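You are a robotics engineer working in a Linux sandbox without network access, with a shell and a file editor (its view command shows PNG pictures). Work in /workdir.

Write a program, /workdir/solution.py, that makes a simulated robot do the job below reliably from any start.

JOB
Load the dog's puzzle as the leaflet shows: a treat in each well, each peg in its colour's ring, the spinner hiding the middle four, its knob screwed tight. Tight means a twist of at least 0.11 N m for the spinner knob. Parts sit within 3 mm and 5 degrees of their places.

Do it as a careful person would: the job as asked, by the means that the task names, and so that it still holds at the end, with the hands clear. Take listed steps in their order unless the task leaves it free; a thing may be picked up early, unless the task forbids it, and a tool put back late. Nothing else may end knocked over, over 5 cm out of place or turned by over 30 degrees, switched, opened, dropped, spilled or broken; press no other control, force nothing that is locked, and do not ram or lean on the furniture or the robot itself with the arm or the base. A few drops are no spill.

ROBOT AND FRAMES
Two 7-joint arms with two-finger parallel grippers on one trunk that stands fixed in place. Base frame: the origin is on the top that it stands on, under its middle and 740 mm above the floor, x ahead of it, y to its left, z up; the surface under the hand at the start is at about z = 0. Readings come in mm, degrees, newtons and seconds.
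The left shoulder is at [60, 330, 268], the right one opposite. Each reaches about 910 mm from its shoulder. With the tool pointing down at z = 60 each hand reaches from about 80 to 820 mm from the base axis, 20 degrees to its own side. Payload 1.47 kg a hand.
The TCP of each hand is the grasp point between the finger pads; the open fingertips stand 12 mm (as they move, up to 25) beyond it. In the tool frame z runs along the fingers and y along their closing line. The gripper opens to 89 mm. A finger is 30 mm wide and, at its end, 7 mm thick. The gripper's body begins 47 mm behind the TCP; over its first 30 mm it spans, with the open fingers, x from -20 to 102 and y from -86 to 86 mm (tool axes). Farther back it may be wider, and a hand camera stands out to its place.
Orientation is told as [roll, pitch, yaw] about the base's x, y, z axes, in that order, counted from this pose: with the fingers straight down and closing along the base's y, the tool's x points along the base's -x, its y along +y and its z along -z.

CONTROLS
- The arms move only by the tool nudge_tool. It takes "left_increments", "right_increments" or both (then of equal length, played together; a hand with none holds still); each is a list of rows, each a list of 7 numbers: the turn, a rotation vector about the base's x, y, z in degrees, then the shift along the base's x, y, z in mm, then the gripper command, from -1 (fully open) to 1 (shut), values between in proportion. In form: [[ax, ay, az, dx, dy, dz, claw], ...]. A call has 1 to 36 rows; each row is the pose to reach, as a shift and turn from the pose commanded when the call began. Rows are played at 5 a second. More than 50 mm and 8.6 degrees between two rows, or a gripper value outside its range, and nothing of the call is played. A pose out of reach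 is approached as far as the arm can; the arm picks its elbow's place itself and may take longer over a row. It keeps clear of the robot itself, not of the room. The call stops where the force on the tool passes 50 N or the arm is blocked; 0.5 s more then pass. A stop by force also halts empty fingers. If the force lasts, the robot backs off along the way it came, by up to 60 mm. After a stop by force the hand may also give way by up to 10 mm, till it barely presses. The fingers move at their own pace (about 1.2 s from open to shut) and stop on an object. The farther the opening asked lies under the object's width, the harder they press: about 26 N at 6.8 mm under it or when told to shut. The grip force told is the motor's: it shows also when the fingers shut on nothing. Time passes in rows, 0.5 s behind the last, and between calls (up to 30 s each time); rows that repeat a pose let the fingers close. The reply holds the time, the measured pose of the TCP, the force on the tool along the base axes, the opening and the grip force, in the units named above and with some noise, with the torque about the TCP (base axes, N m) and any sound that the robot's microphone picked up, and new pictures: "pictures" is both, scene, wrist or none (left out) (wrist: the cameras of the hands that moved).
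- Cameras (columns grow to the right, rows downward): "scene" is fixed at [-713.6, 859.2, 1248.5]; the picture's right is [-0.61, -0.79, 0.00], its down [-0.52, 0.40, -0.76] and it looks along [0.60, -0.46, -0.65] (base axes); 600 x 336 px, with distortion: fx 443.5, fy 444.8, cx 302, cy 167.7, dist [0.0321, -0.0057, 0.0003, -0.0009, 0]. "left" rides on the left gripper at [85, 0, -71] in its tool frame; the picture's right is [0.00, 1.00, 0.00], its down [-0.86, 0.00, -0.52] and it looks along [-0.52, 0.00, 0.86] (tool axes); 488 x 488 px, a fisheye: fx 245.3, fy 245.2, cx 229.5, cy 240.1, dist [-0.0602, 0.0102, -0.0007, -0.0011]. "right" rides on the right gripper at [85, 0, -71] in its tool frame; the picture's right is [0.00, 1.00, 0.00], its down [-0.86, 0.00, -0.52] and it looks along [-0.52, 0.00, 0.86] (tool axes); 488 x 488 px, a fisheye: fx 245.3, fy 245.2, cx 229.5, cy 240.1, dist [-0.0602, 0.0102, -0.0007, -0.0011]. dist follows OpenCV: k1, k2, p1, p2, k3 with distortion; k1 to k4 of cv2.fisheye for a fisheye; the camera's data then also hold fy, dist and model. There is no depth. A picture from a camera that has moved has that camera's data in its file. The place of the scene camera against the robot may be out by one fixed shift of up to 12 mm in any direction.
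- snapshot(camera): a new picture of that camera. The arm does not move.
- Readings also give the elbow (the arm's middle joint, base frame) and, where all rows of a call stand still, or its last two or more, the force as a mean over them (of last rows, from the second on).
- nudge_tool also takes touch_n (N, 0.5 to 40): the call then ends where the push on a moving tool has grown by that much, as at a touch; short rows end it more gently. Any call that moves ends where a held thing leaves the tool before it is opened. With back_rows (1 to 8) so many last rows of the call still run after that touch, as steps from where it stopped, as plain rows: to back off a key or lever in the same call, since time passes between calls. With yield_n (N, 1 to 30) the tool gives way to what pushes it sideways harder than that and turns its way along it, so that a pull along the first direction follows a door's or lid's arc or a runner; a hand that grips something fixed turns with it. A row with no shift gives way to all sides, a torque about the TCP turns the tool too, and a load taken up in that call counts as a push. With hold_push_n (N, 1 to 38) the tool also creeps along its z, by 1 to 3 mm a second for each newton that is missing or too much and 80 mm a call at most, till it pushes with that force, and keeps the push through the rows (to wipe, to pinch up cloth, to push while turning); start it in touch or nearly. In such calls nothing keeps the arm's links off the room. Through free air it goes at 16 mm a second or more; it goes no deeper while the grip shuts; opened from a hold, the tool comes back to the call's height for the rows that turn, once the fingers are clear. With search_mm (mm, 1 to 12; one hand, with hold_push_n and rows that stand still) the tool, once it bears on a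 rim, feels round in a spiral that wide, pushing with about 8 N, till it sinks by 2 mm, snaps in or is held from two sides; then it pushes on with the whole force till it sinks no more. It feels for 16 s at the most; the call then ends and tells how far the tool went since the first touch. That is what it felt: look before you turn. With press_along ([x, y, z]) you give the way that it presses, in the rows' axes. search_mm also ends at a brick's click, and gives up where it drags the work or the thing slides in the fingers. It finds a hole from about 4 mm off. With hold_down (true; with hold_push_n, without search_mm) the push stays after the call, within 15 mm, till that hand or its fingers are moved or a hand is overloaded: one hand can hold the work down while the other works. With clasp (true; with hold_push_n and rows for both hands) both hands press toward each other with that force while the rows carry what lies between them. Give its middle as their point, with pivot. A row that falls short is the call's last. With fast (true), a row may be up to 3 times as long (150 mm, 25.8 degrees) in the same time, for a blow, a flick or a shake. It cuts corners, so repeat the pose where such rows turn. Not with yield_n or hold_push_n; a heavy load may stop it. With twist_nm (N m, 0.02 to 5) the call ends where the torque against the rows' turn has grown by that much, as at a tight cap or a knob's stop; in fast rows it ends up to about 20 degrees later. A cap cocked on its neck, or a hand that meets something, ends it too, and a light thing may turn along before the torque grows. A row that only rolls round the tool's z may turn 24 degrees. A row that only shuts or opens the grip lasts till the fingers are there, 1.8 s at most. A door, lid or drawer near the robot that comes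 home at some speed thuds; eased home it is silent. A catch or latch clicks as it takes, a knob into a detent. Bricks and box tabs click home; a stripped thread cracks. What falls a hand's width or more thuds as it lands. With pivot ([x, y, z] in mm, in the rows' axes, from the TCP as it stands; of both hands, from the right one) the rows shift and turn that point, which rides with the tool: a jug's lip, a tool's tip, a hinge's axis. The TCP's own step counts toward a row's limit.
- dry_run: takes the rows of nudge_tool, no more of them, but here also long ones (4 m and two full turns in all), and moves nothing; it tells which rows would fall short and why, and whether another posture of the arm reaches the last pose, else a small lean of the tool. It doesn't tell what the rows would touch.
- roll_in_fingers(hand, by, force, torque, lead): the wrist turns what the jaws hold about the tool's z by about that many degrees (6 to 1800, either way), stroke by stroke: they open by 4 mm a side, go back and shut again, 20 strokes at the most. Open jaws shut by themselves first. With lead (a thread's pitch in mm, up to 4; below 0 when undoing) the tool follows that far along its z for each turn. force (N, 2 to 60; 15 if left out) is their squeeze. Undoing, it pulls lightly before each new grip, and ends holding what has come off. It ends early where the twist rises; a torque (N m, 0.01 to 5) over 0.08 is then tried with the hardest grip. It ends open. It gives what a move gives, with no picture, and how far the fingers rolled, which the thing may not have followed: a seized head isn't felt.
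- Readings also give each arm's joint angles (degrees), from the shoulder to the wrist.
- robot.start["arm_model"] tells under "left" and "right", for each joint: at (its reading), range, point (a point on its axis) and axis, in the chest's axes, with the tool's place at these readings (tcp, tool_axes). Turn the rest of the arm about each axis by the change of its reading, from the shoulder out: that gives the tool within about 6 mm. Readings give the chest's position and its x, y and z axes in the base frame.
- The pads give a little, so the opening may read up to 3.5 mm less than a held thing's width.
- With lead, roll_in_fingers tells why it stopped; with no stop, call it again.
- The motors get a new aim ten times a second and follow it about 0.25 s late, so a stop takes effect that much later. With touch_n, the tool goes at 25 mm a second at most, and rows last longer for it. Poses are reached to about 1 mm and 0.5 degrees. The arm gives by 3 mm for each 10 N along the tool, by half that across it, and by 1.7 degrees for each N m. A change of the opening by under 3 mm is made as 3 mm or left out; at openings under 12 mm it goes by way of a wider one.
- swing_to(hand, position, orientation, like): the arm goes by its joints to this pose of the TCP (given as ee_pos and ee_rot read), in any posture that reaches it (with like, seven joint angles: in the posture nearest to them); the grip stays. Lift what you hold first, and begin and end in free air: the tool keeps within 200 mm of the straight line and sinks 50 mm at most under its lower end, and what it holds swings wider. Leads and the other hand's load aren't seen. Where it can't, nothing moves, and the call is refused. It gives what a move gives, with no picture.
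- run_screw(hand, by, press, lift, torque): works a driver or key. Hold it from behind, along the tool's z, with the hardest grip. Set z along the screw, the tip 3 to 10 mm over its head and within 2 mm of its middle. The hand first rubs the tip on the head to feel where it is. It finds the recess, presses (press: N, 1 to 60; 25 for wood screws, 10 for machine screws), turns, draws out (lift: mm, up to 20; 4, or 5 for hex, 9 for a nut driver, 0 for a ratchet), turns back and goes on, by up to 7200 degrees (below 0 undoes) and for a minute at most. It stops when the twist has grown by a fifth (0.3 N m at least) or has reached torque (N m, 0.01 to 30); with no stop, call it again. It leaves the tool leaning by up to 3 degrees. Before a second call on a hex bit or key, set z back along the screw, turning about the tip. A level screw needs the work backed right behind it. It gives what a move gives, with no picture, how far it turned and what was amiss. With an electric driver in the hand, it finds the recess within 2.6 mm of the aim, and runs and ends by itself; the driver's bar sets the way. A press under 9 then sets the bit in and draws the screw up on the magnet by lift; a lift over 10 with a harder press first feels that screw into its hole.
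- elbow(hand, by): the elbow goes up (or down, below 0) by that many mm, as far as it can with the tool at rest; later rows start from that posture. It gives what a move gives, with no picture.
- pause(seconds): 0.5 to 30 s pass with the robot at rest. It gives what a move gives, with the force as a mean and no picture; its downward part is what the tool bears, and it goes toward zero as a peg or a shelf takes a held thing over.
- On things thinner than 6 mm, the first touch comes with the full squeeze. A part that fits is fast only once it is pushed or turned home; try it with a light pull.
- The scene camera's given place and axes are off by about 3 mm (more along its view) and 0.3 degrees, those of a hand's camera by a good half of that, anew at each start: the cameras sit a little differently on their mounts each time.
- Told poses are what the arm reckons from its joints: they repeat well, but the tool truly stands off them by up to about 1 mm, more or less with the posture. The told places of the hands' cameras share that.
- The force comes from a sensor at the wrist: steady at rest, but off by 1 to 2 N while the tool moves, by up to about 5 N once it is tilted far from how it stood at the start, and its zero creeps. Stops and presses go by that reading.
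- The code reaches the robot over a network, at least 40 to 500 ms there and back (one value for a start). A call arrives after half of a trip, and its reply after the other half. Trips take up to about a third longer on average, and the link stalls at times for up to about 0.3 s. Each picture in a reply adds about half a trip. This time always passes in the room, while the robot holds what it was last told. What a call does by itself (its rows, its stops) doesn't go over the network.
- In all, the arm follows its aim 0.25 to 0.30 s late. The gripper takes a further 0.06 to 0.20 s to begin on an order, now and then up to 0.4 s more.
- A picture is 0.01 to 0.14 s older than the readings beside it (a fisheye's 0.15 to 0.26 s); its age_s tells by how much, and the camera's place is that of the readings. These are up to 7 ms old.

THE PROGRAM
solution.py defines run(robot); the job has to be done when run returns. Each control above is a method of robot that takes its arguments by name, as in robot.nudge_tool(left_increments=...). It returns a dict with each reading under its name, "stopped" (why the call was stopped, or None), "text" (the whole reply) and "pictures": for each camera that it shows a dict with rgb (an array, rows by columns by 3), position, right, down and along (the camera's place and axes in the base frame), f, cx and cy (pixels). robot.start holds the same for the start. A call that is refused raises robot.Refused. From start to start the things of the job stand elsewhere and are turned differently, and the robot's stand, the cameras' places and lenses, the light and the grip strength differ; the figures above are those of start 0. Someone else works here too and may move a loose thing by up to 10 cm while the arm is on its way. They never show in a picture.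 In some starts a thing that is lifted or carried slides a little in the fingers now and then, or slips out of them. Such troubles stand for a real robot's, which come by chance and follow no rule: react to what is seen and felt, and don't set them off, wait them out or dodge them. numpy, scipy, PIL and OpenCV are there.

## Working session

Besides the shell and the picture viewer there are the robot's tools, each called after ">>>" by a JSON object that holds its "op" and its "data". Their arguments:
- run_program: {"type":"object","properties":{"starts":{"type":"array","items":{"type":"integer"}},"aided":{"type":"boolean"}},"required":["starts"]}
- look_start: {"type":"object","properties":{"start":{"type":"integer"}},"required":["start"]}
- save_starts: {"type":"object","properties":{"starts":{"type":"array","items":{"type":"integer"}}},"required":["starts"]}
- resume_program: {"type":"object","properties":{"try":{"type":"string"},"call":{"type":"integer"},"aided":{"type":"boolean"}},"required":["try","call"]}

Start 0 reads:
t: 0.0
left_ee_pos: [458.0, 298.2, 265.8]
left_ee_rot: [0.0, 0.0, 0.0]
left_force: [0.0, 0.0, 0.0]
left_ft_torque: [0.0, 0.0, 0.0]
left_opening: 88.8
left_gripper_force: 0.1
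left_joint angles: [52.9, -20.8, -42.4, 125.6, -14.7, 70.6, -162.6]
left_elbow: [47.1, 405.0, 556.0]
right_ee_pos: [493.7, -62.8, 353.1]
right_ee_rot: [0.1, 0.1, 0.1]
right_force: [0.0, 0.0, 0.0]
right_ft_torque: [0.0, 0.0, 0.0]
right_opening: 88.8
right_gripper_force: 0.1
right_joint angles: [11.0, 7.0, 22.3, 88.6, -2.5, 84.9, -146.6]
right_elbow: [138.0, -293.9, 553.1]
chest position: [-0.1, -0.1, 267.9]
chest axes: [[1.0, 0.0004, 0.0], [-0.0004, 1.0, 0.0], [0.0, 0.0, 1.0]]
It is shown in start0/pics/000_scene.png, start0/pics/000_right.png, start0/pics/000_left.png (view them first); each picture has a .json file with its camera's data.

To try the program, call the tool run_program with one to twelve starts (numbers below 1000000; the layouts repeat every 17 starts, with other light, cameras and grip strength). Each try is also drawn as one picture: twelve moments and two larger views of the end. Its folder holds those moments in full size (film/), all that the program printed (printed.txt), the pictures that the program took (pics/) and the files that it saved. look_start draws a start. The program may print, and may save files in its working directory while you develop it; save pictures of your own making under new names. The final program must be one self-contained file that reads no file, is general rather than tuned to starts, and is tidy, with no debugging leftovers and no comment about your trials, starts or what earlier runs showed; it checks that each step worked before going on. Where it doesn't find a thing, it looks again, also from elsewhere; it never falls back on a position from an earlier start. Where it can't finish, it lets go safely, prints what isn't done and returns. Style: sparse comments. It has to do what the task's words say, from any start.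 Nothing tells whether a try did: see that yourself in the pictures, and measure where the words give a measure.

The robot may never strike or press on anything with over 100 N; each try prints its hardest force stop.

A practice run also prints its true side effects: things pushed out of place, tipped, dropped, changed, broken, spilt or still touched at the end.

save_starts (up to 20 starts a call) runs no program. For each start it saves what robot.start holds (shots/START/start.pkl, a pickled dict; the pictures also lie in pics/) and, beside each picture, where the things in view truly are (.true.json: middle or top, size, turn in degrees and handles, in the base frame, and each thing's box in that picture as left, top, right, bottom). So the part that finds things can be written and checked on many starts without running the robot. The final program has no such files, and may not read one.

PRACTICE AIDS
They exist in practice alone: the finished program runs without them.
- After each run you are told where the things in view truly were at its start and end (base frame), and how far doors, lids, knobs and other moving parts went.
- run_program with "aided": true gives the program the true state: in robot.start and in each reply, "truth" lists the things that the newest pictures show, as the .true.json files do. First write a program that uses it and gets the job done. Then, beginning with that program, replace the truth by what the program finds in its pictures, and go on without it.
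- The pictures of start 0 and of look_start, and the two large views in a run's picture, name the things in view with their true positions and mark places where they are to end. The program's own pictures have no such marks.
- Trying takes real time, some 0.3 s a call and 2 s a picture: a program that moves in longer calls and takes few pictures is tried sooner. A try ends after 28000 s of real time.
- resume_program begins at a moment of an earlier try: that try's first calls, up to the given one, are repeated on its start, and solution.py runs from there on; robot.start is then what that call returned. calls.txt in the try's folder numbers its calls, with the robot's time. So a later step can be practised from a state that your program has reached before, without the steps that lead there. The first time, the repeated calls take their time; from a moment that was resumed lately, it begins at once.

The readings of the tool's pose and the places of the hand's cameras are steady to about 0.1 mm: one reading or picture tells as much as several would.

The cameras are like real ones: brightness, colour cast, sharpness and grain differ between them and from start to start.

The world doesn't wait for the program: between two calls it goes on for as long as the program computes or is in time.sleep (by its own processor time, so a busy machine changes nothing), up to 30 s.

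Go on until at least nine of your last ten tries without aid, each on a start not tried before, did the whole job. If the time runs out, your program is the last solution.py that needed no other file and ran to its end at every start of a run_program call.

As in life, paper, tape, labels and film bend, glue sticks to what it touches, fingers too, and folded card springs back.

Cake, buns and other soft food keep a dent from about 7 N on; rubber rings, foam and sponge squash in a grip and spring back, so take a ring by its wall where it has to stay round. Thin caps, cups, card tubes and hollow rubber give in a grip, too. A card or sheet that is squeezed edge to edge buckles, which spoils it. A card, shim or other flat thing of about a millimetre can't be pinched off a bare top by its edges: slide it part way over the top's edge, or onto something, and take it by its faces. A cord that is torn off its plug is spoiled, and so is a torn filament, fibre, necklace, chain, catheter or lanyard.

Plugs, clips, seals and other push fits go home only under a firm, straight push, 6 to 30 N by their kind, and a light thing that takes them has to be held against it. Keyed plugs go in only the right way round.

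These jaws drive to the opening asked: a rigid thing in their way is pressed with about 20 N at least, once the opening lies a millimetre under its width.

```bash
cd /workdir; ls -laR . | head -60; cat start0/pics/*.json; nproc; free -g; python3 -c "import cv2, numpy, scipy; print(cv2.__version__, numpy.__version__, scipy.__version__)"
```

```text
.:
total 16
drwxr-xr-x  4 agent agent 4096 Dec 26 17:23 .
drwxr-xr-x 22 root  root  4096 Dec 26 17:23 ..
drwxr-xr-x  2 agent agent 4096 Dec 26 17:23 pics
drwxr-xr-x  3 agent agent 4096 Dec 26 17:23 start0

./pics:
total 8
drwxr-xr-x 2 agent agent 4096 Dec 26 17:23 .
drwxr-xr-x 4 agent agent 4096 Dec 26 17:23 ..

./start0:
total 12
drwxr-xr-x 3 agent agent 4096 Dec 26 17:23 .
drwxr-xr-x 4 agent agent 4096 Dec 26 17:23 ..
drwxr-xr-x 2 agent agent 4096 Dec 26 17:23 pics

./start0/pics:
total 940
drwxr-xr-x 2 agent agent   4096 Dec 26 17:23 .
drwxr-xr-x 3 agent agent   4096 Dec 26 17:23 ..
-rw-r--r-- 1 agent agent    270 Jan  1  1970 000_left.json
-rw-r--r-- 1 agent agent 316059 Jan  1  1970 000_left.png
-rw-r--r-- 1 agent agent    270 Jan  1  1970 000_right.json
-rw-r--r-- 1 agent agent 319246 Jan  1  1970 000_right.png
-rw-r--r-- 1 agent agent    276 Jan  1  1970 000_scene.json
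-rw-r--r-- 1 agent agent 299103 Jan  1  1970 000_scene.png
{"position": [372.8, 297.4, 336.7], "right": [-0.0007, 1.0, 0.0011], "down": [0.8555, 0.0001, 0.5177], "along": [0.5177, 0.0013, -0.8555], "f": 245.3, "cx": 229.5, "cy": 240.1, "fy": 245.2, "dist": [-0.0602, 0.0102, -0.0007, -0.0011], "model": "fisheye", "age_s": 0.164}{"position": [408.5, -62.3, 423.7], "right": [-0.0017, 1.0, 0.0025], "down": [0.8562, 0.0002, 0.5167], "along": [0.5167, 0.0029, -0.8562], "f": 245.3, "cx": 229.5, "cy": 240.1, "fy": 245.2, "dist": [-0.0602, 0.0102, -0.0007, -0.0011], "model": "fisheye", "age_s": 0.227}{"position": [-713.6, 859.2, 1248.5], "right": [-0.608, -0.7939, 0.0], "down": [-0.5189, 0.3974, -0.7569], "along": [0.6009, -0.4602, -0.6536], "f": 443.5, "cx": 302.0, "cy": 167.7, "fy": 444.8, "dist": [0.0321, -0.0057, 0.0003, -0.0009, 0], "model": "radial", "age_s": 0.116}2
               total        used        free      shared  buff/cache   available
Mem:               3           0           3           0           0           3
Swap:              0           0           0
4.12.0 2.3.5 1.16.1
```

View /workdir/start0/pics/000_scene.png

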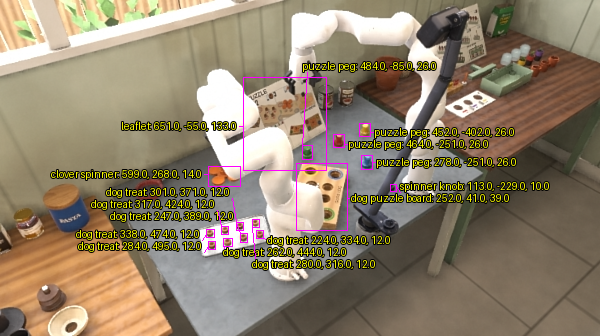

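View /workdir/start0/pics/000_right.png

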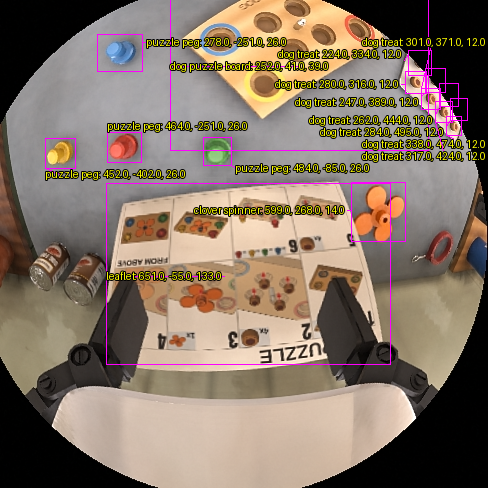

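View /workdir/start0/pics/000_left.png

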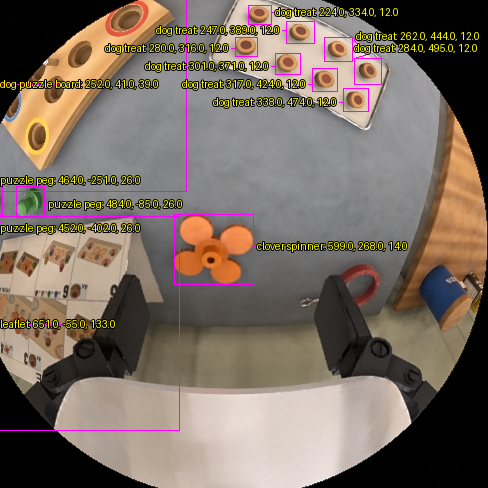

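>>> {"op": "save_starts", "data": {"starts": [0,1,2,3,4,5,6,7,8,9,10,11,12,13,14,15,16]}}

```text
shots/0: start.pkl, pics/000_scene.true.json, pics/000_right.true.json, pics/000_left.true.json
shots/1: start.pkl, pics/000_scene.true.json, pics/000_right.true.json, pics/000_left.true.json
shots/2: start.pkl, pics/000_scene.true.json, pics/000_right.true.json, pics/000_left.true.json
shots/3: start.pkl, pics/000_scene.true.json, pics/000_right.true.json, pics/000_left.true.json
shots/4: start.pkl, pics/000_scene.true.json, pics/000_right.true.json, pics/000_left.true.json
shots/5: start.pkl, pics/000_scene.true.json, pics/000_right.true.json, pics/000_left.true.json
shots/6: start.pkl, pics/000_scene.true.json, pics/000_right.true.json, pics/000_left.true.json
shots/7: start.pkl, pics/000_scene.true.json, pics/000_right.true.json, pics/000_left.true.json
shots/8: start.pkl, pics/000_scene.true.json, pics/000_right.true.json, pics/000_left.true.json
shots/9: start.pkl, pics/000_scene.true.json, pics/000_right.true.json, pics/000_left.true.json
shots/10: start.pkl, pics/000_scene.true.json, pics/000_right.true.json, pics/000_left.true.json
shots/11: start.pkl, pics/000_scene.true.json, pics/000_right.true.json, pics/000_left.true.json
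shots/12: start.pkl, pics/000_scene.true.json, pics/000_right.true.json, pics/000_left.true.json
shots/13: start.pkl, pics/000_scene.true.json, pics/000_right.true.json, pics/000_left.true.json
shots/14: start.pkl, pics/000_scene.true.json, pics/000_right.true.json, pics/000_left.true.json
shots/15: start.pkl, pics/000_scene.true.json, pics/000_right.true.json, pics/000_left.true.json
shots/16: start.pkl, pics/000_scene.true.json, pics/000_right.true.json, pics/000_left.true.json
```

```bash
cd /workdir; ls shots/0 shots/0/pics; cat shots/0/pics/000_scene.true.json; echo; python3 -c "
import pickle
d=pickle.load(open('shots/0/start.pkl','rb'))
for k,v in d.items():
    if k=='pictures':
        for c,p in v.items(): print(c,{a:(b if a!='rgb' else b.shape) for a,b in p.items()})
    else: print(k,repr(v))
"
```

```text
shots/0:
pics
start.pkl

shots/0/pics:
000_left.json
000_left.png
000_left.true.json
000_right.json
000_right.png
000_right.true.json
000_scene.json
000_scene.png
000_scene.true.json
{"time_s": 0.0, "things": [{"name": "dog puzzle board", "centre": [252.0, 41.0, 39.0], "size": [310.0, 190.0, 77.0], "yaw": -49.0, "tilt": 0, "foot_top_z": [0.0, 77.0], "box": [296, 163, 347, 230]}, {"name": "dog treat", "centre": [284.0, 495.0, 12.0], "size": [26.0, 26.0, 16.0], "yaw": -109.0, "tilt": 0, "foot_top_z": [4.0, 20.0], "box": [208, 241, 215, 249]}, {"name": "dog treat", "centre": [262.0, 444.0, 12.0], "size": [26.0, 26.0, 16.0], "yaw": -109.0, "tilt": 0, "foot_top_z": [4.0, 20.0], "box": [223, 238, 232, 246]}, {"name": "dog treat", "centre": [247.0, 389.0, 12.0], "size": [26.0, 26.0, 16.0], "yaw": -109.0, "tilt": 0, "foot_top_z": [4.0, 20.0], "box": [240, 233, 247, 242]}, {"name": "dog treat", "centre": [224.0, 334.0, 12.0], "size": [26.0, 26.0, 16.0], "yaw": -109.0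, "tilt": 0, "foot_top_z": [4.0, 20.0], "box": [256, 230, 263, 238]}, {"name": "dog treat", "centre": [338.0, 474.0, 12.0], "size": [26.0, 26.0, 16.0], "yaw": -109.0, "tilt": 0, "foot_top_z": [4.0, 20.0], "box": [206, 229, 214, 237]}, {"name": "dog treat", "centre": [317.0, 424.0, 12.0], "size": [26.0, 26.0, 16.0], "yaw": -109.0, "tilt": 0, "foot_top_z": [4.0, 20.0], "box": [221, 226, 228, 234]}, {"name": "dog treat", "centre": [301.0, 371.0, 12.0], "size": [26.0, 26.0, 16.0], "yaw": -109.0, "tilt": 0, "foot_top_z": [4.0, 20.0], "box": [236, 222, 243, 230]}, {"name": "dog treat", "centre": [280.0, 316.0, 12.0], "size": [26.0, 26.0, 16.0], "yaw": -109.0, "tilt": 0, "foot_top_z": [4.0, 20.0], "box": [252, 219, 259, 227]}, {"name": "puzzle peg", "centre": [464.0, -251.0, 26.0], "size": [46.0, 46.0, 51.0], "yaw": 29.0, "tilt": 0, "foot_top_z": [0.0, 51.0], "box": [333, 134, 344, 147]}, {"name": "puzzle peg", "centre": [452.0, -402.0, 26.0], "size": [46.0, 46.0, 51.0], "yaw": 115.0, "tilt": 0, "foot_top_z": [0.0, 51.0], "box": [359, 123, 370, 136]}, {"name": "puzzle peg", "centre": [484.0, -85.0, 26.0], "size": [46.0, 46.0, 51.0], "yaw": -34.0, "tilt": 0, "foot_top_z": [0.0, 51.0], "box": [302, 145, 312, 159]}, {"name": "puzzle peg", "centre": [278.0, -251.0, 26.0], "size": [46.0, 46.0, 51.0], "yaw": 19.0, "tilt": 0, "foot_top_z": [0.0, 51.0], "box": [361, 155, 372, 169]}, {"name": "clover spinner", "centre": [599.0, 268.0, 14.0], "size": [119.0, 119.0, 28.0], "yaw": -105.0, "tilt": 0, "foot_top_z": [0.0, 28.0], "box": [208, 166, 240, 186]}, {"name": "spinner knob", "centre": [113.0, -229.0, 10.0], "size": [32.0, 32.0, 19.0], "yaw": 98.0, "tilt": 0, "foot_top_z": [0.0, 19.0], "box": [390, 184, 396, 191]}, {"name": "leaflet", "centre": [651.0, -55.0, 133.0], "size": [420.0, 193.0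, 265.0], "yaw": -84.0, "tilt": 0, "foot_top_z": [0.0, 265.0], "box": [243, 77, 326, 170]}]}
stopped None
text 't: 0.0\nleft_ee_pos: [458.0, 298.2, 265.8]\nleft_ee_rot: [0.0, 0.0, 0.0]\nleft_force: [0.0, 0.0, 0.0]\nleft_ft_torque: [0.0, 0.0, 0.0]\nleft_opening: 88.8\nleft_gripper_force: 0.1\nleft_joint angles: [52.9, -20.8, -42.4, 125.6, -14.7, 70.6, -162.6]\nleft_elbow: [47.1, 405.0, 556.0]\nright_ee_pos: [493.7, -62.8, 353.1]\nright_ee_rot: [0.1, 0.1, 0.1]\nright_force: [0.0, 0.0, 0.0]\nright_ft_torque: [0.0, 0.0, 0.0]\nright_opening: 88.8\nright_gripper_force: 0.1\nright_joint angles: [11.0, 7.0, 22.3, 88.6, -2.5, 84.9, -146.6]\nright_elbow: [138.0, -293.9, 553.1]\nchest position: [-0.1, -0.1, 267.9]\nchest axes: [[1.0, 0.0004, 0.0], [-0.0004, 1.0, 0.0], [0.0, 0.0, 1.0]]'
t 0.0
left_ee_pos [458.0, 298.2, 265.8]
left_ee_rot [0.0, 0.0, 0.0]
left_force [0.0, 0.0, 0.0]
left_ft_torque [0.0, 0.0, 0.0]
left_opening 88.8
left_gripper_force 0.1
left_joint angles [52.9, -20.8, -42.4, 125.6, -14.7, 70.6, -162.6]
left_elbow [47.1, 405.0, 556.0]
right_ee_pos [493.7, -62.8, 353.1]
right_ee_rot [0.1, 0.1, 0.1]
right_force [0.0, 0.0, 0.0]
right_ft_torque [0.0, 0.0, 0.0]
right_opening 88.8
right_gripper_force 0.1
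right_joint angles [11.0, 7.0, 22.3, 88.6, -2.5, 84.9, -146.6]
right_elbow [138.0, -293.9, 553.1]
chest position [-0.1, -0.1, 267.9]
chest axes [[1.0, 0.0004, 0.0], [-0.0004, 1.0, 0.0], [0.0, 0.0, 1.0]]
scene {'position': array([-713.6,  859.2, 1248.5]), 'right': array([-0.608 , -0.7939,  0.    ]), 'down': array([-0.5189,  0.3974, -0.7569]), 'along': array([ 0.6009, -0.4602, -0.6536]), 'f': 443.5, 'cx': 302.0, 'cy': 167.7, 'fy': 444.8, 'dist': array([ 0.0321, -0.0057,  0.0003, -0.0009,  0.    ]), 'model': 'radial', 'age_s': 0.116, 'rgb': (336, 600, 3)}
right {'position': array([408.5, -62.3, 423.7]), 'right': array([-0.0017,  1.    ,  0.0025]), 'down': array([8.562e-01, 2.000e-04, 5.167e-01]), 'along': array([ 0.5167,  0.0029, -0.8562]), 'f': 245.3, 'cx': 229.5, 'cy': 240.1, 'fy': 245.2, 'dist': array([-0.0602,  0.0102, -0.0007, -0.0011]), 'model': 'fisheye', 'age_s': 0.227, 'rgb': (488, 488, 3)}
left {'position': array([372.8, 297.4, 336.7]), 'right': array([-7.0e-04,  1.0e+00,  1.1e-03]), 'down': array([8.555e-01, 1.000e-04, 5.177e-01]), 'along': array([ 0.5177,  0.0013, -0.8555]), 'f': 245.3, 'cx': 229.5, 'cy': 240.1, 'fy': 245.2, 'dist': array([-0.0602,  0.0102, -0.0007, -0.0011]), 'model': 'fisheye', 'age_s': 0.164, 'rgb': (488, 488, 3)}
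arm_model {'left': {'at': [52.88, -20.77, -42.43, 125.65, -14.73, 70.6, -162.65], 'range': [[-175.0, 175.0], [-116.0, 118.0], [-175.0, 175.0], [-3.0, 181.0], [-175.0, 175.0], [-95.0, 178.0], [-175.0, 175.0]], 'point': [[60.0, 330.0, 0.0], [60.0, 330.0, 0.0], [-2.7, 412.9, 274.0], [47.4, 405.3, 287.7], [385.4, 320.4, 244.7], [385.4, 320.4, 244.7], [458.0, 297.8, 147.7]], 'axis': [[0.0, 0.0, -1.0], [0.7974, 0.6035, 0.0], [0.214, -0.2828, -0.935], [0.2078, 0.9484, -0.2393], [-0.9004, 0.2811, 0.3322], [0.2982, 0.9545, 0.0006], [-0.0001, -0.0005, 1.0]], 'slides': [False, False, False, False, False, False, False], 'tcp': [458.0, 297.9, -2.1], 'tool_axes': [[-1.0, 0.0, -0.0001], [0.0, 1.0, 0.0005], [0.0001, 0.0005, -1.0]]}, 'right': {'at': [11.04, 6.97, 22.34, 88.63, -2.51, 84.92, -146.61], 'range': [[-175.0, 175.0], [-116.0, 118.0], [-175.0, 175.0], [-3.0, 181.0], [-175.0, 175.0], [-95.0, 178.0], [-175.0, 175.0]], 'point': [[60.0, -330.0, 0.0], [60.0, -330.0, 0.0], [94.9, -323.2, 290.9], [138.4, -294.4, 285.0], [430.7, -105.5, 331.8], [430.7, -105.5, 331.8], [494.0, -63.4, 234.8]], 'axis': [[0.0, 0.0, 1.0], [-0.1915, 0.9815, 0.0], [0.1191, 0.0232, 0.9926], [-0.5474, 0.8356, 0.0461], [0.831, 0.5492, -0.0884], [-0.5512, 0.8344, 0.0025], [-0.0013, 0.0021, -1.0]], 'slides': [False, False, False, False, False, False, False], 'tcp': [493.8, -63.1, 85.0], 'tool_axes': [[-1.0, -0.0011, 0.0013], [-0.0011, 1.0, 0.0021], [-0.0013, 0.0021, -1.0]]}}
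```

```bash
cd /workdir; python3 -c "
import json,pickle
for s in range(17):
    T={}
    seen=[]
    for c in ['scene','left','right']:
        for t in json.load(open(f'shots/{s}/pics/000_{c}.true.json'))['things']:
            k=(t['name'],tuple(t['centre']))
            if k not in T: T[k]=dict(t,cams='')
            T[k]['cams']+=c[0]
    d=pickle.load(open(f'shots/{s}/start.pkl','rb'))
    print('---',s,d['left_ee_pos'],d['left_ee_rot'],d['right_ee_pos'],d['right_ee_rot'],d['chest position'],d['pictures']['scene']['position'])
    tr=[]
    for k,t in T.items():
        if t['name']=='dog treat': tr.append((t['centre'][:2],t['cams'],t['size']))
        else: print('  ',t['name'],t['centre'],t['size'],t['yaw'],t['cams'],{a:b for a,b in t.items() if a not in ('name','centre','size','yaw','cams','box','tilt','foot_top_z')})
    print('   treats',len(tr),tr[0][2],[(int(a[0]),int(a[1])) for a,b,c in tr])
"
```

```text
--- 0 [458.0, 298.2, 265.8] [0.0, 0.0, 0.0] [493.7, -62.8, 353.1] [0.1, 0.1, 0.1] [-0.1, -0.1, 267.9] [-713.6  859.2 1248.5]
   dog puzzle board [252.0, 41.0, 39.0] [310.0, 190.0, 77.0] -49.0 slr {}
   puzzle peg [464.0, -251.0, 26.0] [46.0, 46.0, 51.0] 29.0 slr {}
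   puzzle peg [452.0, -402.0, 26.0] [46.0, 46.0, 51.0] 115.0 slr {}
   puzzle peg [484.0, -85.0, 26.0] [46.0, 46.0, 51.0] -34.0 slr {}
   puzzle peg [278.0, -251.0, 26.0] [46.0, 46.0, 51.0] 19.0 slr {}
   clover spinner [599.0, 268.0, 14.0] [119.0, 119.0, 28.0] -105.0 slr {}
   spinner knob [113.0, -229.0, 10.0] [32.0, 32.0, 19.0] 98.0 slr {}
   leaflet [651.0, -55.0, 133.0] [420.0, 193.0, 265.0] -84.0 slr {}
   treats 8 [26.0, 26.0, 16.0] [(284, 495), (262, 444), (247, 389), (224, 334), (338, 474), (317, 424), (301, 371), (280, 316)]
--- 1 [360.2, 151.2, 345.8] [0.0, 0.0, 0.0] [432.4, -164.2, 299.7] [0.0, 0.0, 0.1] [-0.1, -0.0, 268.0] [ 45.9 811.7 615.2]
   dog puzzle board [268.0, -50.0, 39.0] [310.0, 190.0, 77.0] -104.0 slr {}
   puzzle peg [213.0, -304.0, 26.0] [46.0, 46.0, 51.0] -113.0 slr {}
   puzzle peg [481.0, 39.0, 26.0] [46.0, 46.0, 51.0] -64.0 slr {}
   puzzle peg [482.0, -107.0, 26.0] [46.0, 46.0, 51.0] -99.0 slr {}
   puzzle peg [471.0, -217.0, 26.0] [46.0, 46.0, 51.0] -150.0 slr {}
   clover spinner [407.0, 369.0, 14.0] [119.0, 119.0, 28.0] -166.0 slr {}
   spinner knob [339.0, -306.0, 10.0] [32.0, 32.0, 19.0] 97.0 slr {}
   leaflet [634.0, -15.0, 133.0] [420.0, 193.0, 265.0] -90.0 slr {}
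   treats 8 [26.0, 26.0, 16.0] [(178, 405), (176, 350), (182, 292), (180, 232), (236, 405), (234, 350), (239, 295), (239, 237)]
--- 2 [386.0, 67.0, 349.0] [0.0, 0.0, 0.0] [391.2, -247.3, 334.8] [0.0, 0.0, 0.0] [0.0, -0.1, 268.0] [124.5 752.4 627.8]
   dog puzzle board [234.0, -97.0, 39.0] [310.0, 190.0, 77.0] 15.0 slr {}
   puzzle peg [533.0, -415.0, 26.0] [46.0, 46.0, 51.0] 173.0 slr {}
   puzzle peg [267.0, -352.0, 26.0] [46.0, 46.0, 51.0] -4.0 slr {}
   puzzle peg [450.0, -321.0, 26.0] [46.0, 46.0, 51.0] 91.0 slr {}
   puzzle peg [487.0, -192.0, 26.0] [46.0, 46.0, 51.0] -50.0 slr {}
   clover spinner [464.0, 210.0, 14.0] [119.0, 119.0, 28.0] -131.0 slr {}
   spinner knob [199.0, -305.0, 10.0] [32.0, 32.0, 19.0] 91.0 slr {}
   leaflet [686.0, -109.0, 133.0] [420.0, 193.0, 265.0] -89.0 slr {}
   treats 8 [26.0, 26.0, 16.0] [(202, 306), (205, 251), (217, 194), (221, 135), (259, 312), (263, 257), (273, 203), (279, 145)]
--- 3 [454.6, 85.8, 267.6] [0.1, 0.0, 0.1] [421.4, -191.1, 315.6] [0.0, -0.1, 0.0] [0.1, 0.2, 267.8] [  43.7 -803.7  390. ]
   dog puzzle board [270.0, -77.0, 39.0] [310.0, 190.0, 77.0] 16.0 slr {}
   puzzle peg [450.0, -262.0, 26.0] [46.0, 46.0, 51.0] 14.0 slr {}
   puzzle peg [526.0, -256.0, 26.0] [46.0, 46.0, 51.0] 127.0 slr {}
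   puzzle peg [363.0, -270.0, 26.0] [46.0, 46.0, 51.0] 96.0 slr {}
   puzzle peg [225.0, -348.0, 26.0] [46.0, 46.0, 51.0] 124.0 slr {}
   clover spinner [487.0, 225.0, 14.0] [119.0, 119.0, 28.0] -169.0 slr {}
   spinner knob [465.0, -328.0, 10.0] [32.0, 32.0, 19.0] -70.0 slr {}
   leaflet [684.0, -65.0, 133.0] [420.0, 193.0, 265.0] -90.0 slr {}
   treats 8 [26.0, 26.0, 16.0] [(294, 360), (288, 305), (289, 247), (283, 188), (352, 356), (346, 301), (347, 245), (342, 187)]
--- 4 [418.8, 196.8, 298.5] [0.0, 0.0, 0.0] [401.3, -230.8, 295.2] [0.0, 0.0, 0.0] [0.1, -0.1, 267.9] [  11.6  -60.3 1081.1]
   dog puzzle board [337.0, -26.0, 39.0] [310.0, 190.0, 77.0] 171.0 slr {}
   puzzle peg [544.0, -378.0, 26.0] [46.0, 46.0, 51.0] -70.0 slr {}
   puzzle peg [323.0, -206.0, 26.0] [46.0, 46.0, 51.0] 96.0 slr {}
   puzzle peg [211.0, -295.0, 26.0] [46.0, 46.0, 51.0] 80.0 slr {}
   puzzle peg [451.0, -285.0, 26.0] [46.0, 46.0, 51.0] -73.0 slr {}
   clover spinner [495.0, 288.0, 14.0] [119.0, 119.0, 28.0] -132.0 slr {}
   spinner knob [321.0, -405.0, 10.0] [32.0, 32.0, 19.0] 19.0 slr {}
   treat tin [292.0, 298.0, 5.0] [250.0, 135.0, 10.0] -84.0 slr {}
   treats 8 [26.0, 26.0, 16.0] [(256, 381), (258, 326), (267, 268), (270, 209), (314, 385), (316, 330), (325, 275), (328, 217)]
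--- 5 [389.9, 249.8, 336.6] [0.0, 0.0, 0.0] [386.4, -62.1, 334.9] [0.1, 0.0, 0.0] [0.1, 0.2, 268.0] [  90.4  221.7 1072.8]
   dog puzzle board [331.0, 81.0, 39.0] [310.0, 190.0, 77.0] -5.0 slr {}
   puzzle peg [399.0, -355.0, 26.0] [46.0, 46.0, 51.0] 53.0 slr {}
   puzzle peg [425.0, -123.0, 26.0] [46.0, 46.0, 51.0] 133.0 slr {}
   puzzle peg [338.0, -100.0, 26.0] [46.0, 46.0, 51.0] -146.0 slr {}
   puzzle peg [313.0, -298.0, 26.0] [46.0, 46.0, 51.0] -120.0 slr {}
   clover spinner [472.0, 392.0, 14.0] [119.0, 119.0, 28.0] 132.0 slr {}
   spinner knob [527.0, -155.0, 10.0] [32.0, 32.0, 19.0] 127.0 slr {}
   treat tin [262.0, 389.0, 5.0] [250.0, 135.0, 10.0] -77.0 slr {}
   treats 8 [26.0, 26.0, 16.0] [(216, 467), (225, 412), (241, 356), (251, 298), (273, 478), (282, 423), (297, 370), (308, 313)]
--- 6 [363.7, 287.0, 332.4] [-0.1, 0.0, 0.1] [387.6, -51.9, 331.4] [-0.2, 0.2, 0.2] [-0.0, 0.0, 267.9] [  75.9 -726.8  647.5]
   dog puzzle board [269.0, 19.0, 39.0] [310.0, 190.0, 77.0] 80.0 slr {}
   puzzle peg [319.0, -372.0, 26.0] [46.0, 46.0, 51.0] 144.0 slr {}
   puzzle peg [529.0, -209.0, 26.0] [46.0, 46.0, 51.0] 116.0 slr {}
   puzzle peg [365.0, -229.0, 26.0] [46.0, 46.0, 51.0] 111.0 slr {}
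   puzzle peg [465.0, -79.0, 26.0] [46.0, 46.0, 51.0] 95.0 slr {}
   clover spinner [468.0, 369.0, 14.0] [119.0, 119.0, 28.0] 69.0 slr {}
   spinner knob [389.0, -316.0, 10.0] [32.0, 32.0, 19.0] -171.0 slr {}
   treat tin [256.0, 393.0, 5.0] [250.0, 135.0, 10.0] -105.0 slr {}
   treats 8 [26.0, 26.0, 16.0] [(251, 483), (233, 430), (222, 374), (204, 317), (306, 466), (289, 414), (278, 360), (261, 304)]
--- 7 [385.7, -66.2, 330.1] [0.0, 0.0, 0.0] [358.2, -431.9, 321.9] [0.0, 0.0, 0.0] [-0.1, -0.0, 268.0] [   19.9 -1061.   1044.8]
   dog puzzle board [364.0, -245.0, 39.0] [310.0, 190.0, 77.0] -20.0 slr {}
   puzzle peg [480.0, -439.0, 26.0] [46.0, 46.0, 51.0] -158.0 slr {}
   puzzle peg [131.0, -565.0, 26.0] [46.0, 46.0, 51.0] -4.0 slr {}
   puzzle peg [329.0, -462.0, 26.0] [46.0, 46.0, 51.0] -98.0 slr {}
   puzzle peg [241.0, -522.0, 26.0] [46.0, 46.0, 51.0] -138.0 slr {}
   clover spinner [515.0, 71.0, 14.0] [119.0, 119.0, 28.0] -133.0 slr {}
   spinner knob [231.0, -591.0, 10.0] [32.0, 32.0, 19.0] -150.0 slr {}
   treat tin [230.0, 69.0, 5.0] [250.0, 135.0, 10.0] -119.0 slr {}
   treats 8 [26.0, 26.0, 16.0] [(248, 157), (218, 111), (193, 59), (160, 9), (298, 127), (268, 81), (243, 31), (212, -18)]
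--- 8 [400.0, 234.3, 298.6] [0.0, -0.2, 0.1] [380.8, -91.0, 320.6] [0.1, -0.1, 0.1] [0.0, 0.1, 268.0] [-475.2  772.1  905.2]
   dog puzzle board [352.0, 10.0, 39.0] [310.0, 190.0, 77.0] -170.0 slr {}
   puzzle peg [361.0, -342.0, 26.0] [46.0, 46.0, 51.0] -42.0 slr {}
   puzzle peg [239.0, -167.0, 26.0] [46.0, 46.0, 51.0] -55.0 slr {}
   puzzle peg [308.0, -250.0, 26.0] [46.0, 46.0, 51.0] 14.0 slr {}
   puzzle peg [381.0, -211.0, 26.0] [46.0, 46.0, 51.0] -72.0 slr {}
   clover spinner [495.0, 304.0, 14.0] [119.0, 119.0, 28.0] 6.0 slr {}
   spinner knob [168.0, -225.0, 10.0] [32.0, 32.0, 19.0] 66.0 slr {}
   treat tin [277.0, 392.0, 5.0] [250.0, 135.0, 10.0] -123.0 slr {}
   treats 8 [26.0, 26.0, 16.0] [(301, 478), (268, 434), (239, 384), (204, 336), (348, 445), (316, 401), (288, 353), (254, 306)]
--- 9 [401.9, 229.9, 328.0] [0.1, 0.0, 0.0] [379.2, -98.9, 308.5] [0.0, -0.1, -0.1] [0.1, -0.1, 268.1] [  -7.1 -351.  1366.4]
   dog puzzle board [333.0, -16.0, 39.0] [310.0, 190.0, 77.0] -95.0 slr {}
   puzzle peg [422.0, -257.0, 26.0] [46.0, 46.0, 51.0] -172.0 slr {}
   puzzle peg [252.0, -238.0, 26.0] [46.0, 46.0, 51.0] 44.0 slr {}
   puzzle peg [320.0, -406.0, 26.0] [46.0, 46.0, 51.0] -54.0 slr {}
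   puzzle peg [504.0, -160.0, 26.0] [46.0, 46.0, 51.0] -132.0 slr {}
   clover spinner [536.0, 376.0, 14.0] [119.0, 119.0, 28.0] 177.0 slr {}
   spinner knob [528.0, -296.0, 10.0] [32.0, 32.0, 19.0] 5.0 slr {}
   treat tin [306.0, 357.0, 5.0] [250.0, 135.0, 10.0] -115.0 slr {}
   treats 8 [26.0, 26.0, 16.0] [(317, 446), (290, 397), (270, 343), (241, 291), (369, 420), (343, 371), (322, 320), (295, 268)]
--- 10 [415.6, 433.9, 344.6] [0.0, 0.0, 0.0] [463.2, -1.7, 335.9] [0.0, -0.1, 0.0] [0.1, 0.1, 267.9] [ -91.8  162.7 1070.1]
   dog puzzle board [340.0, 35.0, 39.0] [310.0, 190.0, 77.0] -90.0 slr {}
   puzzle peg [133.0, -84.0, 26.0] [46.0, 46.0, 51.0] 169.0 slr {}
   puzzle peg [152.0, 0.0, 26.0] [46.0, 46.0, 51.0] -46.0 slr {}
   puzzle peg [328.0, -184.0, 26.0] [46.0, 46.0, 51.0] -9.0 slr {}
   puzzle peg [507.0, 54.0, 26.0] [46.0, 46.0, 51.0] -38.0 slr {}
   clover spinner [510.0, 316.0, 14.0] [119.0, 119.0, 28.0] -85.0 slr {}
   spinner knob [511.0, -98.0, 10.0] [32.0, 32.0, 19.0] 38.0 slr {}
   leaflet [674.0, -79.0, 133.0] [420.0, 193.0, 265.0] -89.0 slr {}
   treats 8 [26.0, 26.0, 16.0] [(289, 419), (286, 364), (292, 307), (290, 247), (346, 419), (345, 364), (349, 309), (349, 251)]
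--- 11 [458.8, -61.7, 228.2] [0.0, 0.0, 0.0] [392.9, -537.5, 252.9] [0.0, 0.0, 0.0] [0.0, -0.1, 268.1] [-52.7 189.7 902.6]
   dog puzzle board [345.0, -256.0, 39.0] [310.0, 190.0, 77.0] -91.0 slr {}
   puzzle peg [426.0, -542.0, 26.0] [46.0, 46.0, 51.0] -6.0 slr {}
   puzzle peg [310.0, -481.0, 26.0] [46.0, 46.0, 51.0] -131.0 slr {}
   puzzle peg [164.0, -261.0, 26.0] [46.0, 46.0, 51.0] -141.0 slr {}
   puzzle peg [514.0, -233.0, 26.0] [46.0, 46.0, 51.0] 37.0 slr {}
   clover spinner [540.0, 54.0, 14.0] [119.0, 119.0, 28.0] -179.0 slr {}
   spinner knob [539.0, -369.0, 10.0] [32.0, 32.0, 19.0] 145.0 slr {}
   leaflet [684.0, -265.0, 133.0] [420.0, 193.0, 265.0] -90.0 slr {}
   treats 8 [26.0, 26.0, 16.0] [(134, 121), (157, 71), (188, 22), (213, -32), (186, 147), (209, 97), (238, 50), (263, -2)]
--- 12 [336.3, 317.8, 343.1] [0.1, 0.0, 0.1] [389.8, -33.9, 275.7] [-0.1, 0.0, 0.0] [0.1, 0.1, 268.0] [ 128.8 -763.3  496.4]
   dog puzzle board [290.0, 35.0, 39.0] [310.0, 190.0, 77.0] -90.0 slr {}
   puzzle peg [305.0, -197.0, 26.0] [46.0, 46.0, 51.0] 96.0 slr {}
   puzzle peg [328.0, -321.0, 26.0] [46.0, 46.0, 51.0] 162.0 slr {}
   puzzle peg [87.0, -109.0, 26.0] [46.0, 46.0, 51.0] -99.0 slr {}
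   puzzle peg [457.0, -45.0, 26.0] [46.0, 46.0, 51.0] 173.0 slr {}
   clover spinner [429.0, 332.0, 14.0] [119.0, 119.0, 28.0] -117.0 slr {}
   spinner knob [116.0, -8.0, 10.0] [32.0, 32.0, 19.0] -120.0 slr {}
   leaflet [634.0, 35.0, 133.0] [420.0, 193.0, 265.0] -90.0 slr {}
   treats 8 [26.0, 26.0, 16.0] [(169, 481), (179, 426), (196, 371), (207, 312), (225, 493), (236, 439), (252, 386), (264, 329)]
--- 13 [395.0, 241.0, 321.1] [0.0, -0.1, 0.1] [449.8, -109.0, 283.1] [0.0, 0.1, -0.1] [0.0, -0.1, 268.0] [  13.1  138.8 1048.8]
   dog puzzle board [275.0, -14.0, 39.0] [310.0, 190.0, 77.0] -93.0 slr {}
   puzzle peg [300.0, -352.0, 26.0] [46.0, 46.0, 51.0] 140.0 slr {}
   puzzle peg [142.0, -223.0, 26.0] [46.0, 46.0, 51.0] 21.0 slr {}
   puzzle peg [487.0, -87.0, 26.0] [46.0, 46.0, 51.0] -72.0 slr {}
   puzzle peg [486.0, 10.0, 26.0] [46.0, 46.0, 51.0] 176.0 slr {}
   clover spinner [493.0, 381.0, 14.0] [119.0, 119.0, 28.0] 73.0 slr {}
   spinner knob [422.0, -243.0, 10.0] [32.0, 32.0, 19.0] 24.0 slr {}
   leaflet [684.0, -26.0, 133.0] [420.0, 193.0, 265.0] -92.0 slr {}
   treats 8 [26.0, 26.0, 16.0] [(214, 414), (218, 359), (231, 302), (236, 243), (271, 421), (276, 366), (288, 312), (294, 254)]
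--- 14 [389.7, 249.9, 275.7] [0.0, 0.0, 0.1] [382.9, -80.1, 349.7] [0.0, 0.0, 0.1] [-0.0, 0.0, 268.1] [ 156.2 -759.1  657.3]
   dog puzzle board [313.0, 28.0, 39.0] [310.0, 190.0, 77.0] -17.0 slr {}
   puzzle peg [457.0, -228.0, 26.0] [46.0, 46.0, 51.0] -85.0 slr {}
   puzzle peg [180.0, -193.0, 26.0] [46.0, 46.0, 51.0] -146.0 slr {}
   puzzle peg [305.0, -248.0, 26.0] [46.0, 46.0, 51.0] -153.0 slr {}
   puzzle peg [88.0, -235.0, 26.0] [46.0, 46.0, 51.0] 124.0 slr {}
   clover spinner [461.0, 405.0, 14.0] [119.0, 119.0, 28.0] 114.0 slr {}
   spinner knob [282.0, -394.0, 10.0] [32.0, 32.0, 19.0] 95.0 slr {}
   treat tin [259.0, 376.0, 5.0] [250.0, 135.0, 10.0] -101.0 slr {}
   treats 8 [26.0, 26.0, 16.0] [(249, 465), (235, 412), (228, 354), (213, 297), (306, 452), (292, 399), (284, 344), (271, 288)]
--- 15 [415.0, 205.4, 266.4] [-0.1, -0.1, 0.0] [373.3, -117.8, 317.9] [0.0, 0.1, -0.1] [-0.2, 0.2, 267.9] [ 155.    40.3 1119.2]
   dog puzzle board [386.0, 58.0, 39.0] [310.0, 190.0, 77.0] -14.0 slr {}
   puzzle peg [531.0, -308.0, 26.0] [46.0, 46.0, 51.0] 81.0 slr {}
   puzzle peg [360.0, -177.0, 26.0] [46.0, 46.0, 51.0] -35.0 slr {}
   puzzle peg [444.0, -189.0, 26.0] [46.0, 46.0, 51.0] 44.0 slr {}
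   puzzle peg [227.0, -234.0, 26.0] [46.0, 46.0, 51.0] -60.0 slr {}
   clover spinner [461.0, 280.0, 14.0] [119.0, 119.0, 28.0] 17.0 slr {}
   spinner knob [492.0, -119.0, 10.0] [32.0, 32.0, 19.0] 62.0 slr {}
   treat tin [264.0, 353.0, 5.0] [250.0, 135.0, 10.0] -110.0 slr {}
   treats 8 [26.0, 26.0, 16.0] [(267, 443), (245, 392), (229, 336), (206, 282), (321, 422), (300, 371), (284, 318), (262, 264)]
--- 16 [433.2, 162.5, 291.7] [0.0, 0.0, 0.1] [370.3, -127.0, 319.5] [0.0, 0.0, 0.1] [-0.1, 0.1, 268.0] [-42.7 788.2 634.2]
   dog puzzle board [280.0, 40.0, 39.0] [310.0, 190.0, 77.0] 82.0 slr {}
   puzzle peg [419.0, -420.0, 26.0] [46.0, 46.0, 51.0] -78.0 slr {}
   puzzle peg [491.0, -23.0, 26.0] [46.0, 46.0, 51.0] -146.0 slr {}
   puzzle peg [461.0, -130.0, 26.0] [46.0, 46.0, 51.0] 121.0 slr {}
   puzzle peg [344.0, -392.0, 26.0] [46.0, 46.0, 51.0] 40.0 slr {}
   clover spinner [502.0, 360.0, 14.0] [119.0, 119.0, 28.0] 120.0 slr {}
   spinner knob [361.0, -287.0, 10.0] [32.0, 32.0, 19.0] 151.0 slr {}
   leaflet [656.0, 16.0, 133.0] [420.0, 193.0, 265.0] -95.0 slr {}
   treats 8 [26.0, 26.0, 16.0] [(257, 456), (232, 407), (213, 352), (186, 299), (310, 431), (285, 382), (266, 330), (241, 278)]
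```

```bash
cd /workdir; mkdir -p dev; python3 -c "
import pickle,numpy as np,cv2
for c,n,name in [('scene',3,'sc'),('left',4,'l'),('right',4,'r')]:
    ims=[pickle.load(open(f'shots/{s}/start.pkl','rb'))['pictures'][c]['rgb'] for s in range(17)]
    for i,im in enumerate(ims):
        ims[i]=cv2.putText(im.copy(),str(i),(5,25),0,0.9,(255,255,0),2)
    while len(ims)%n: ims.append(np.zeros_like(ims[0]))
    M=np.vstack([np.hstack(ims[i:i+n]) for i in range(0,len(ims),n)])
    cv2.imwrite(f'dev/m_{name}.png',M[:,:,::-1])
im=pickle.load(open(f'shots/0/start.pkl','rb'))['pictures']['right']['rgb']
cv2.imwrite('dev/leaf.png',cv2.resize(im[170:380,90:400][::-1,::-1,::-1],None,fx=4,fy=4,interpolation=cv2.INTER_CUBIC))
"
```

```text
(no output)
```

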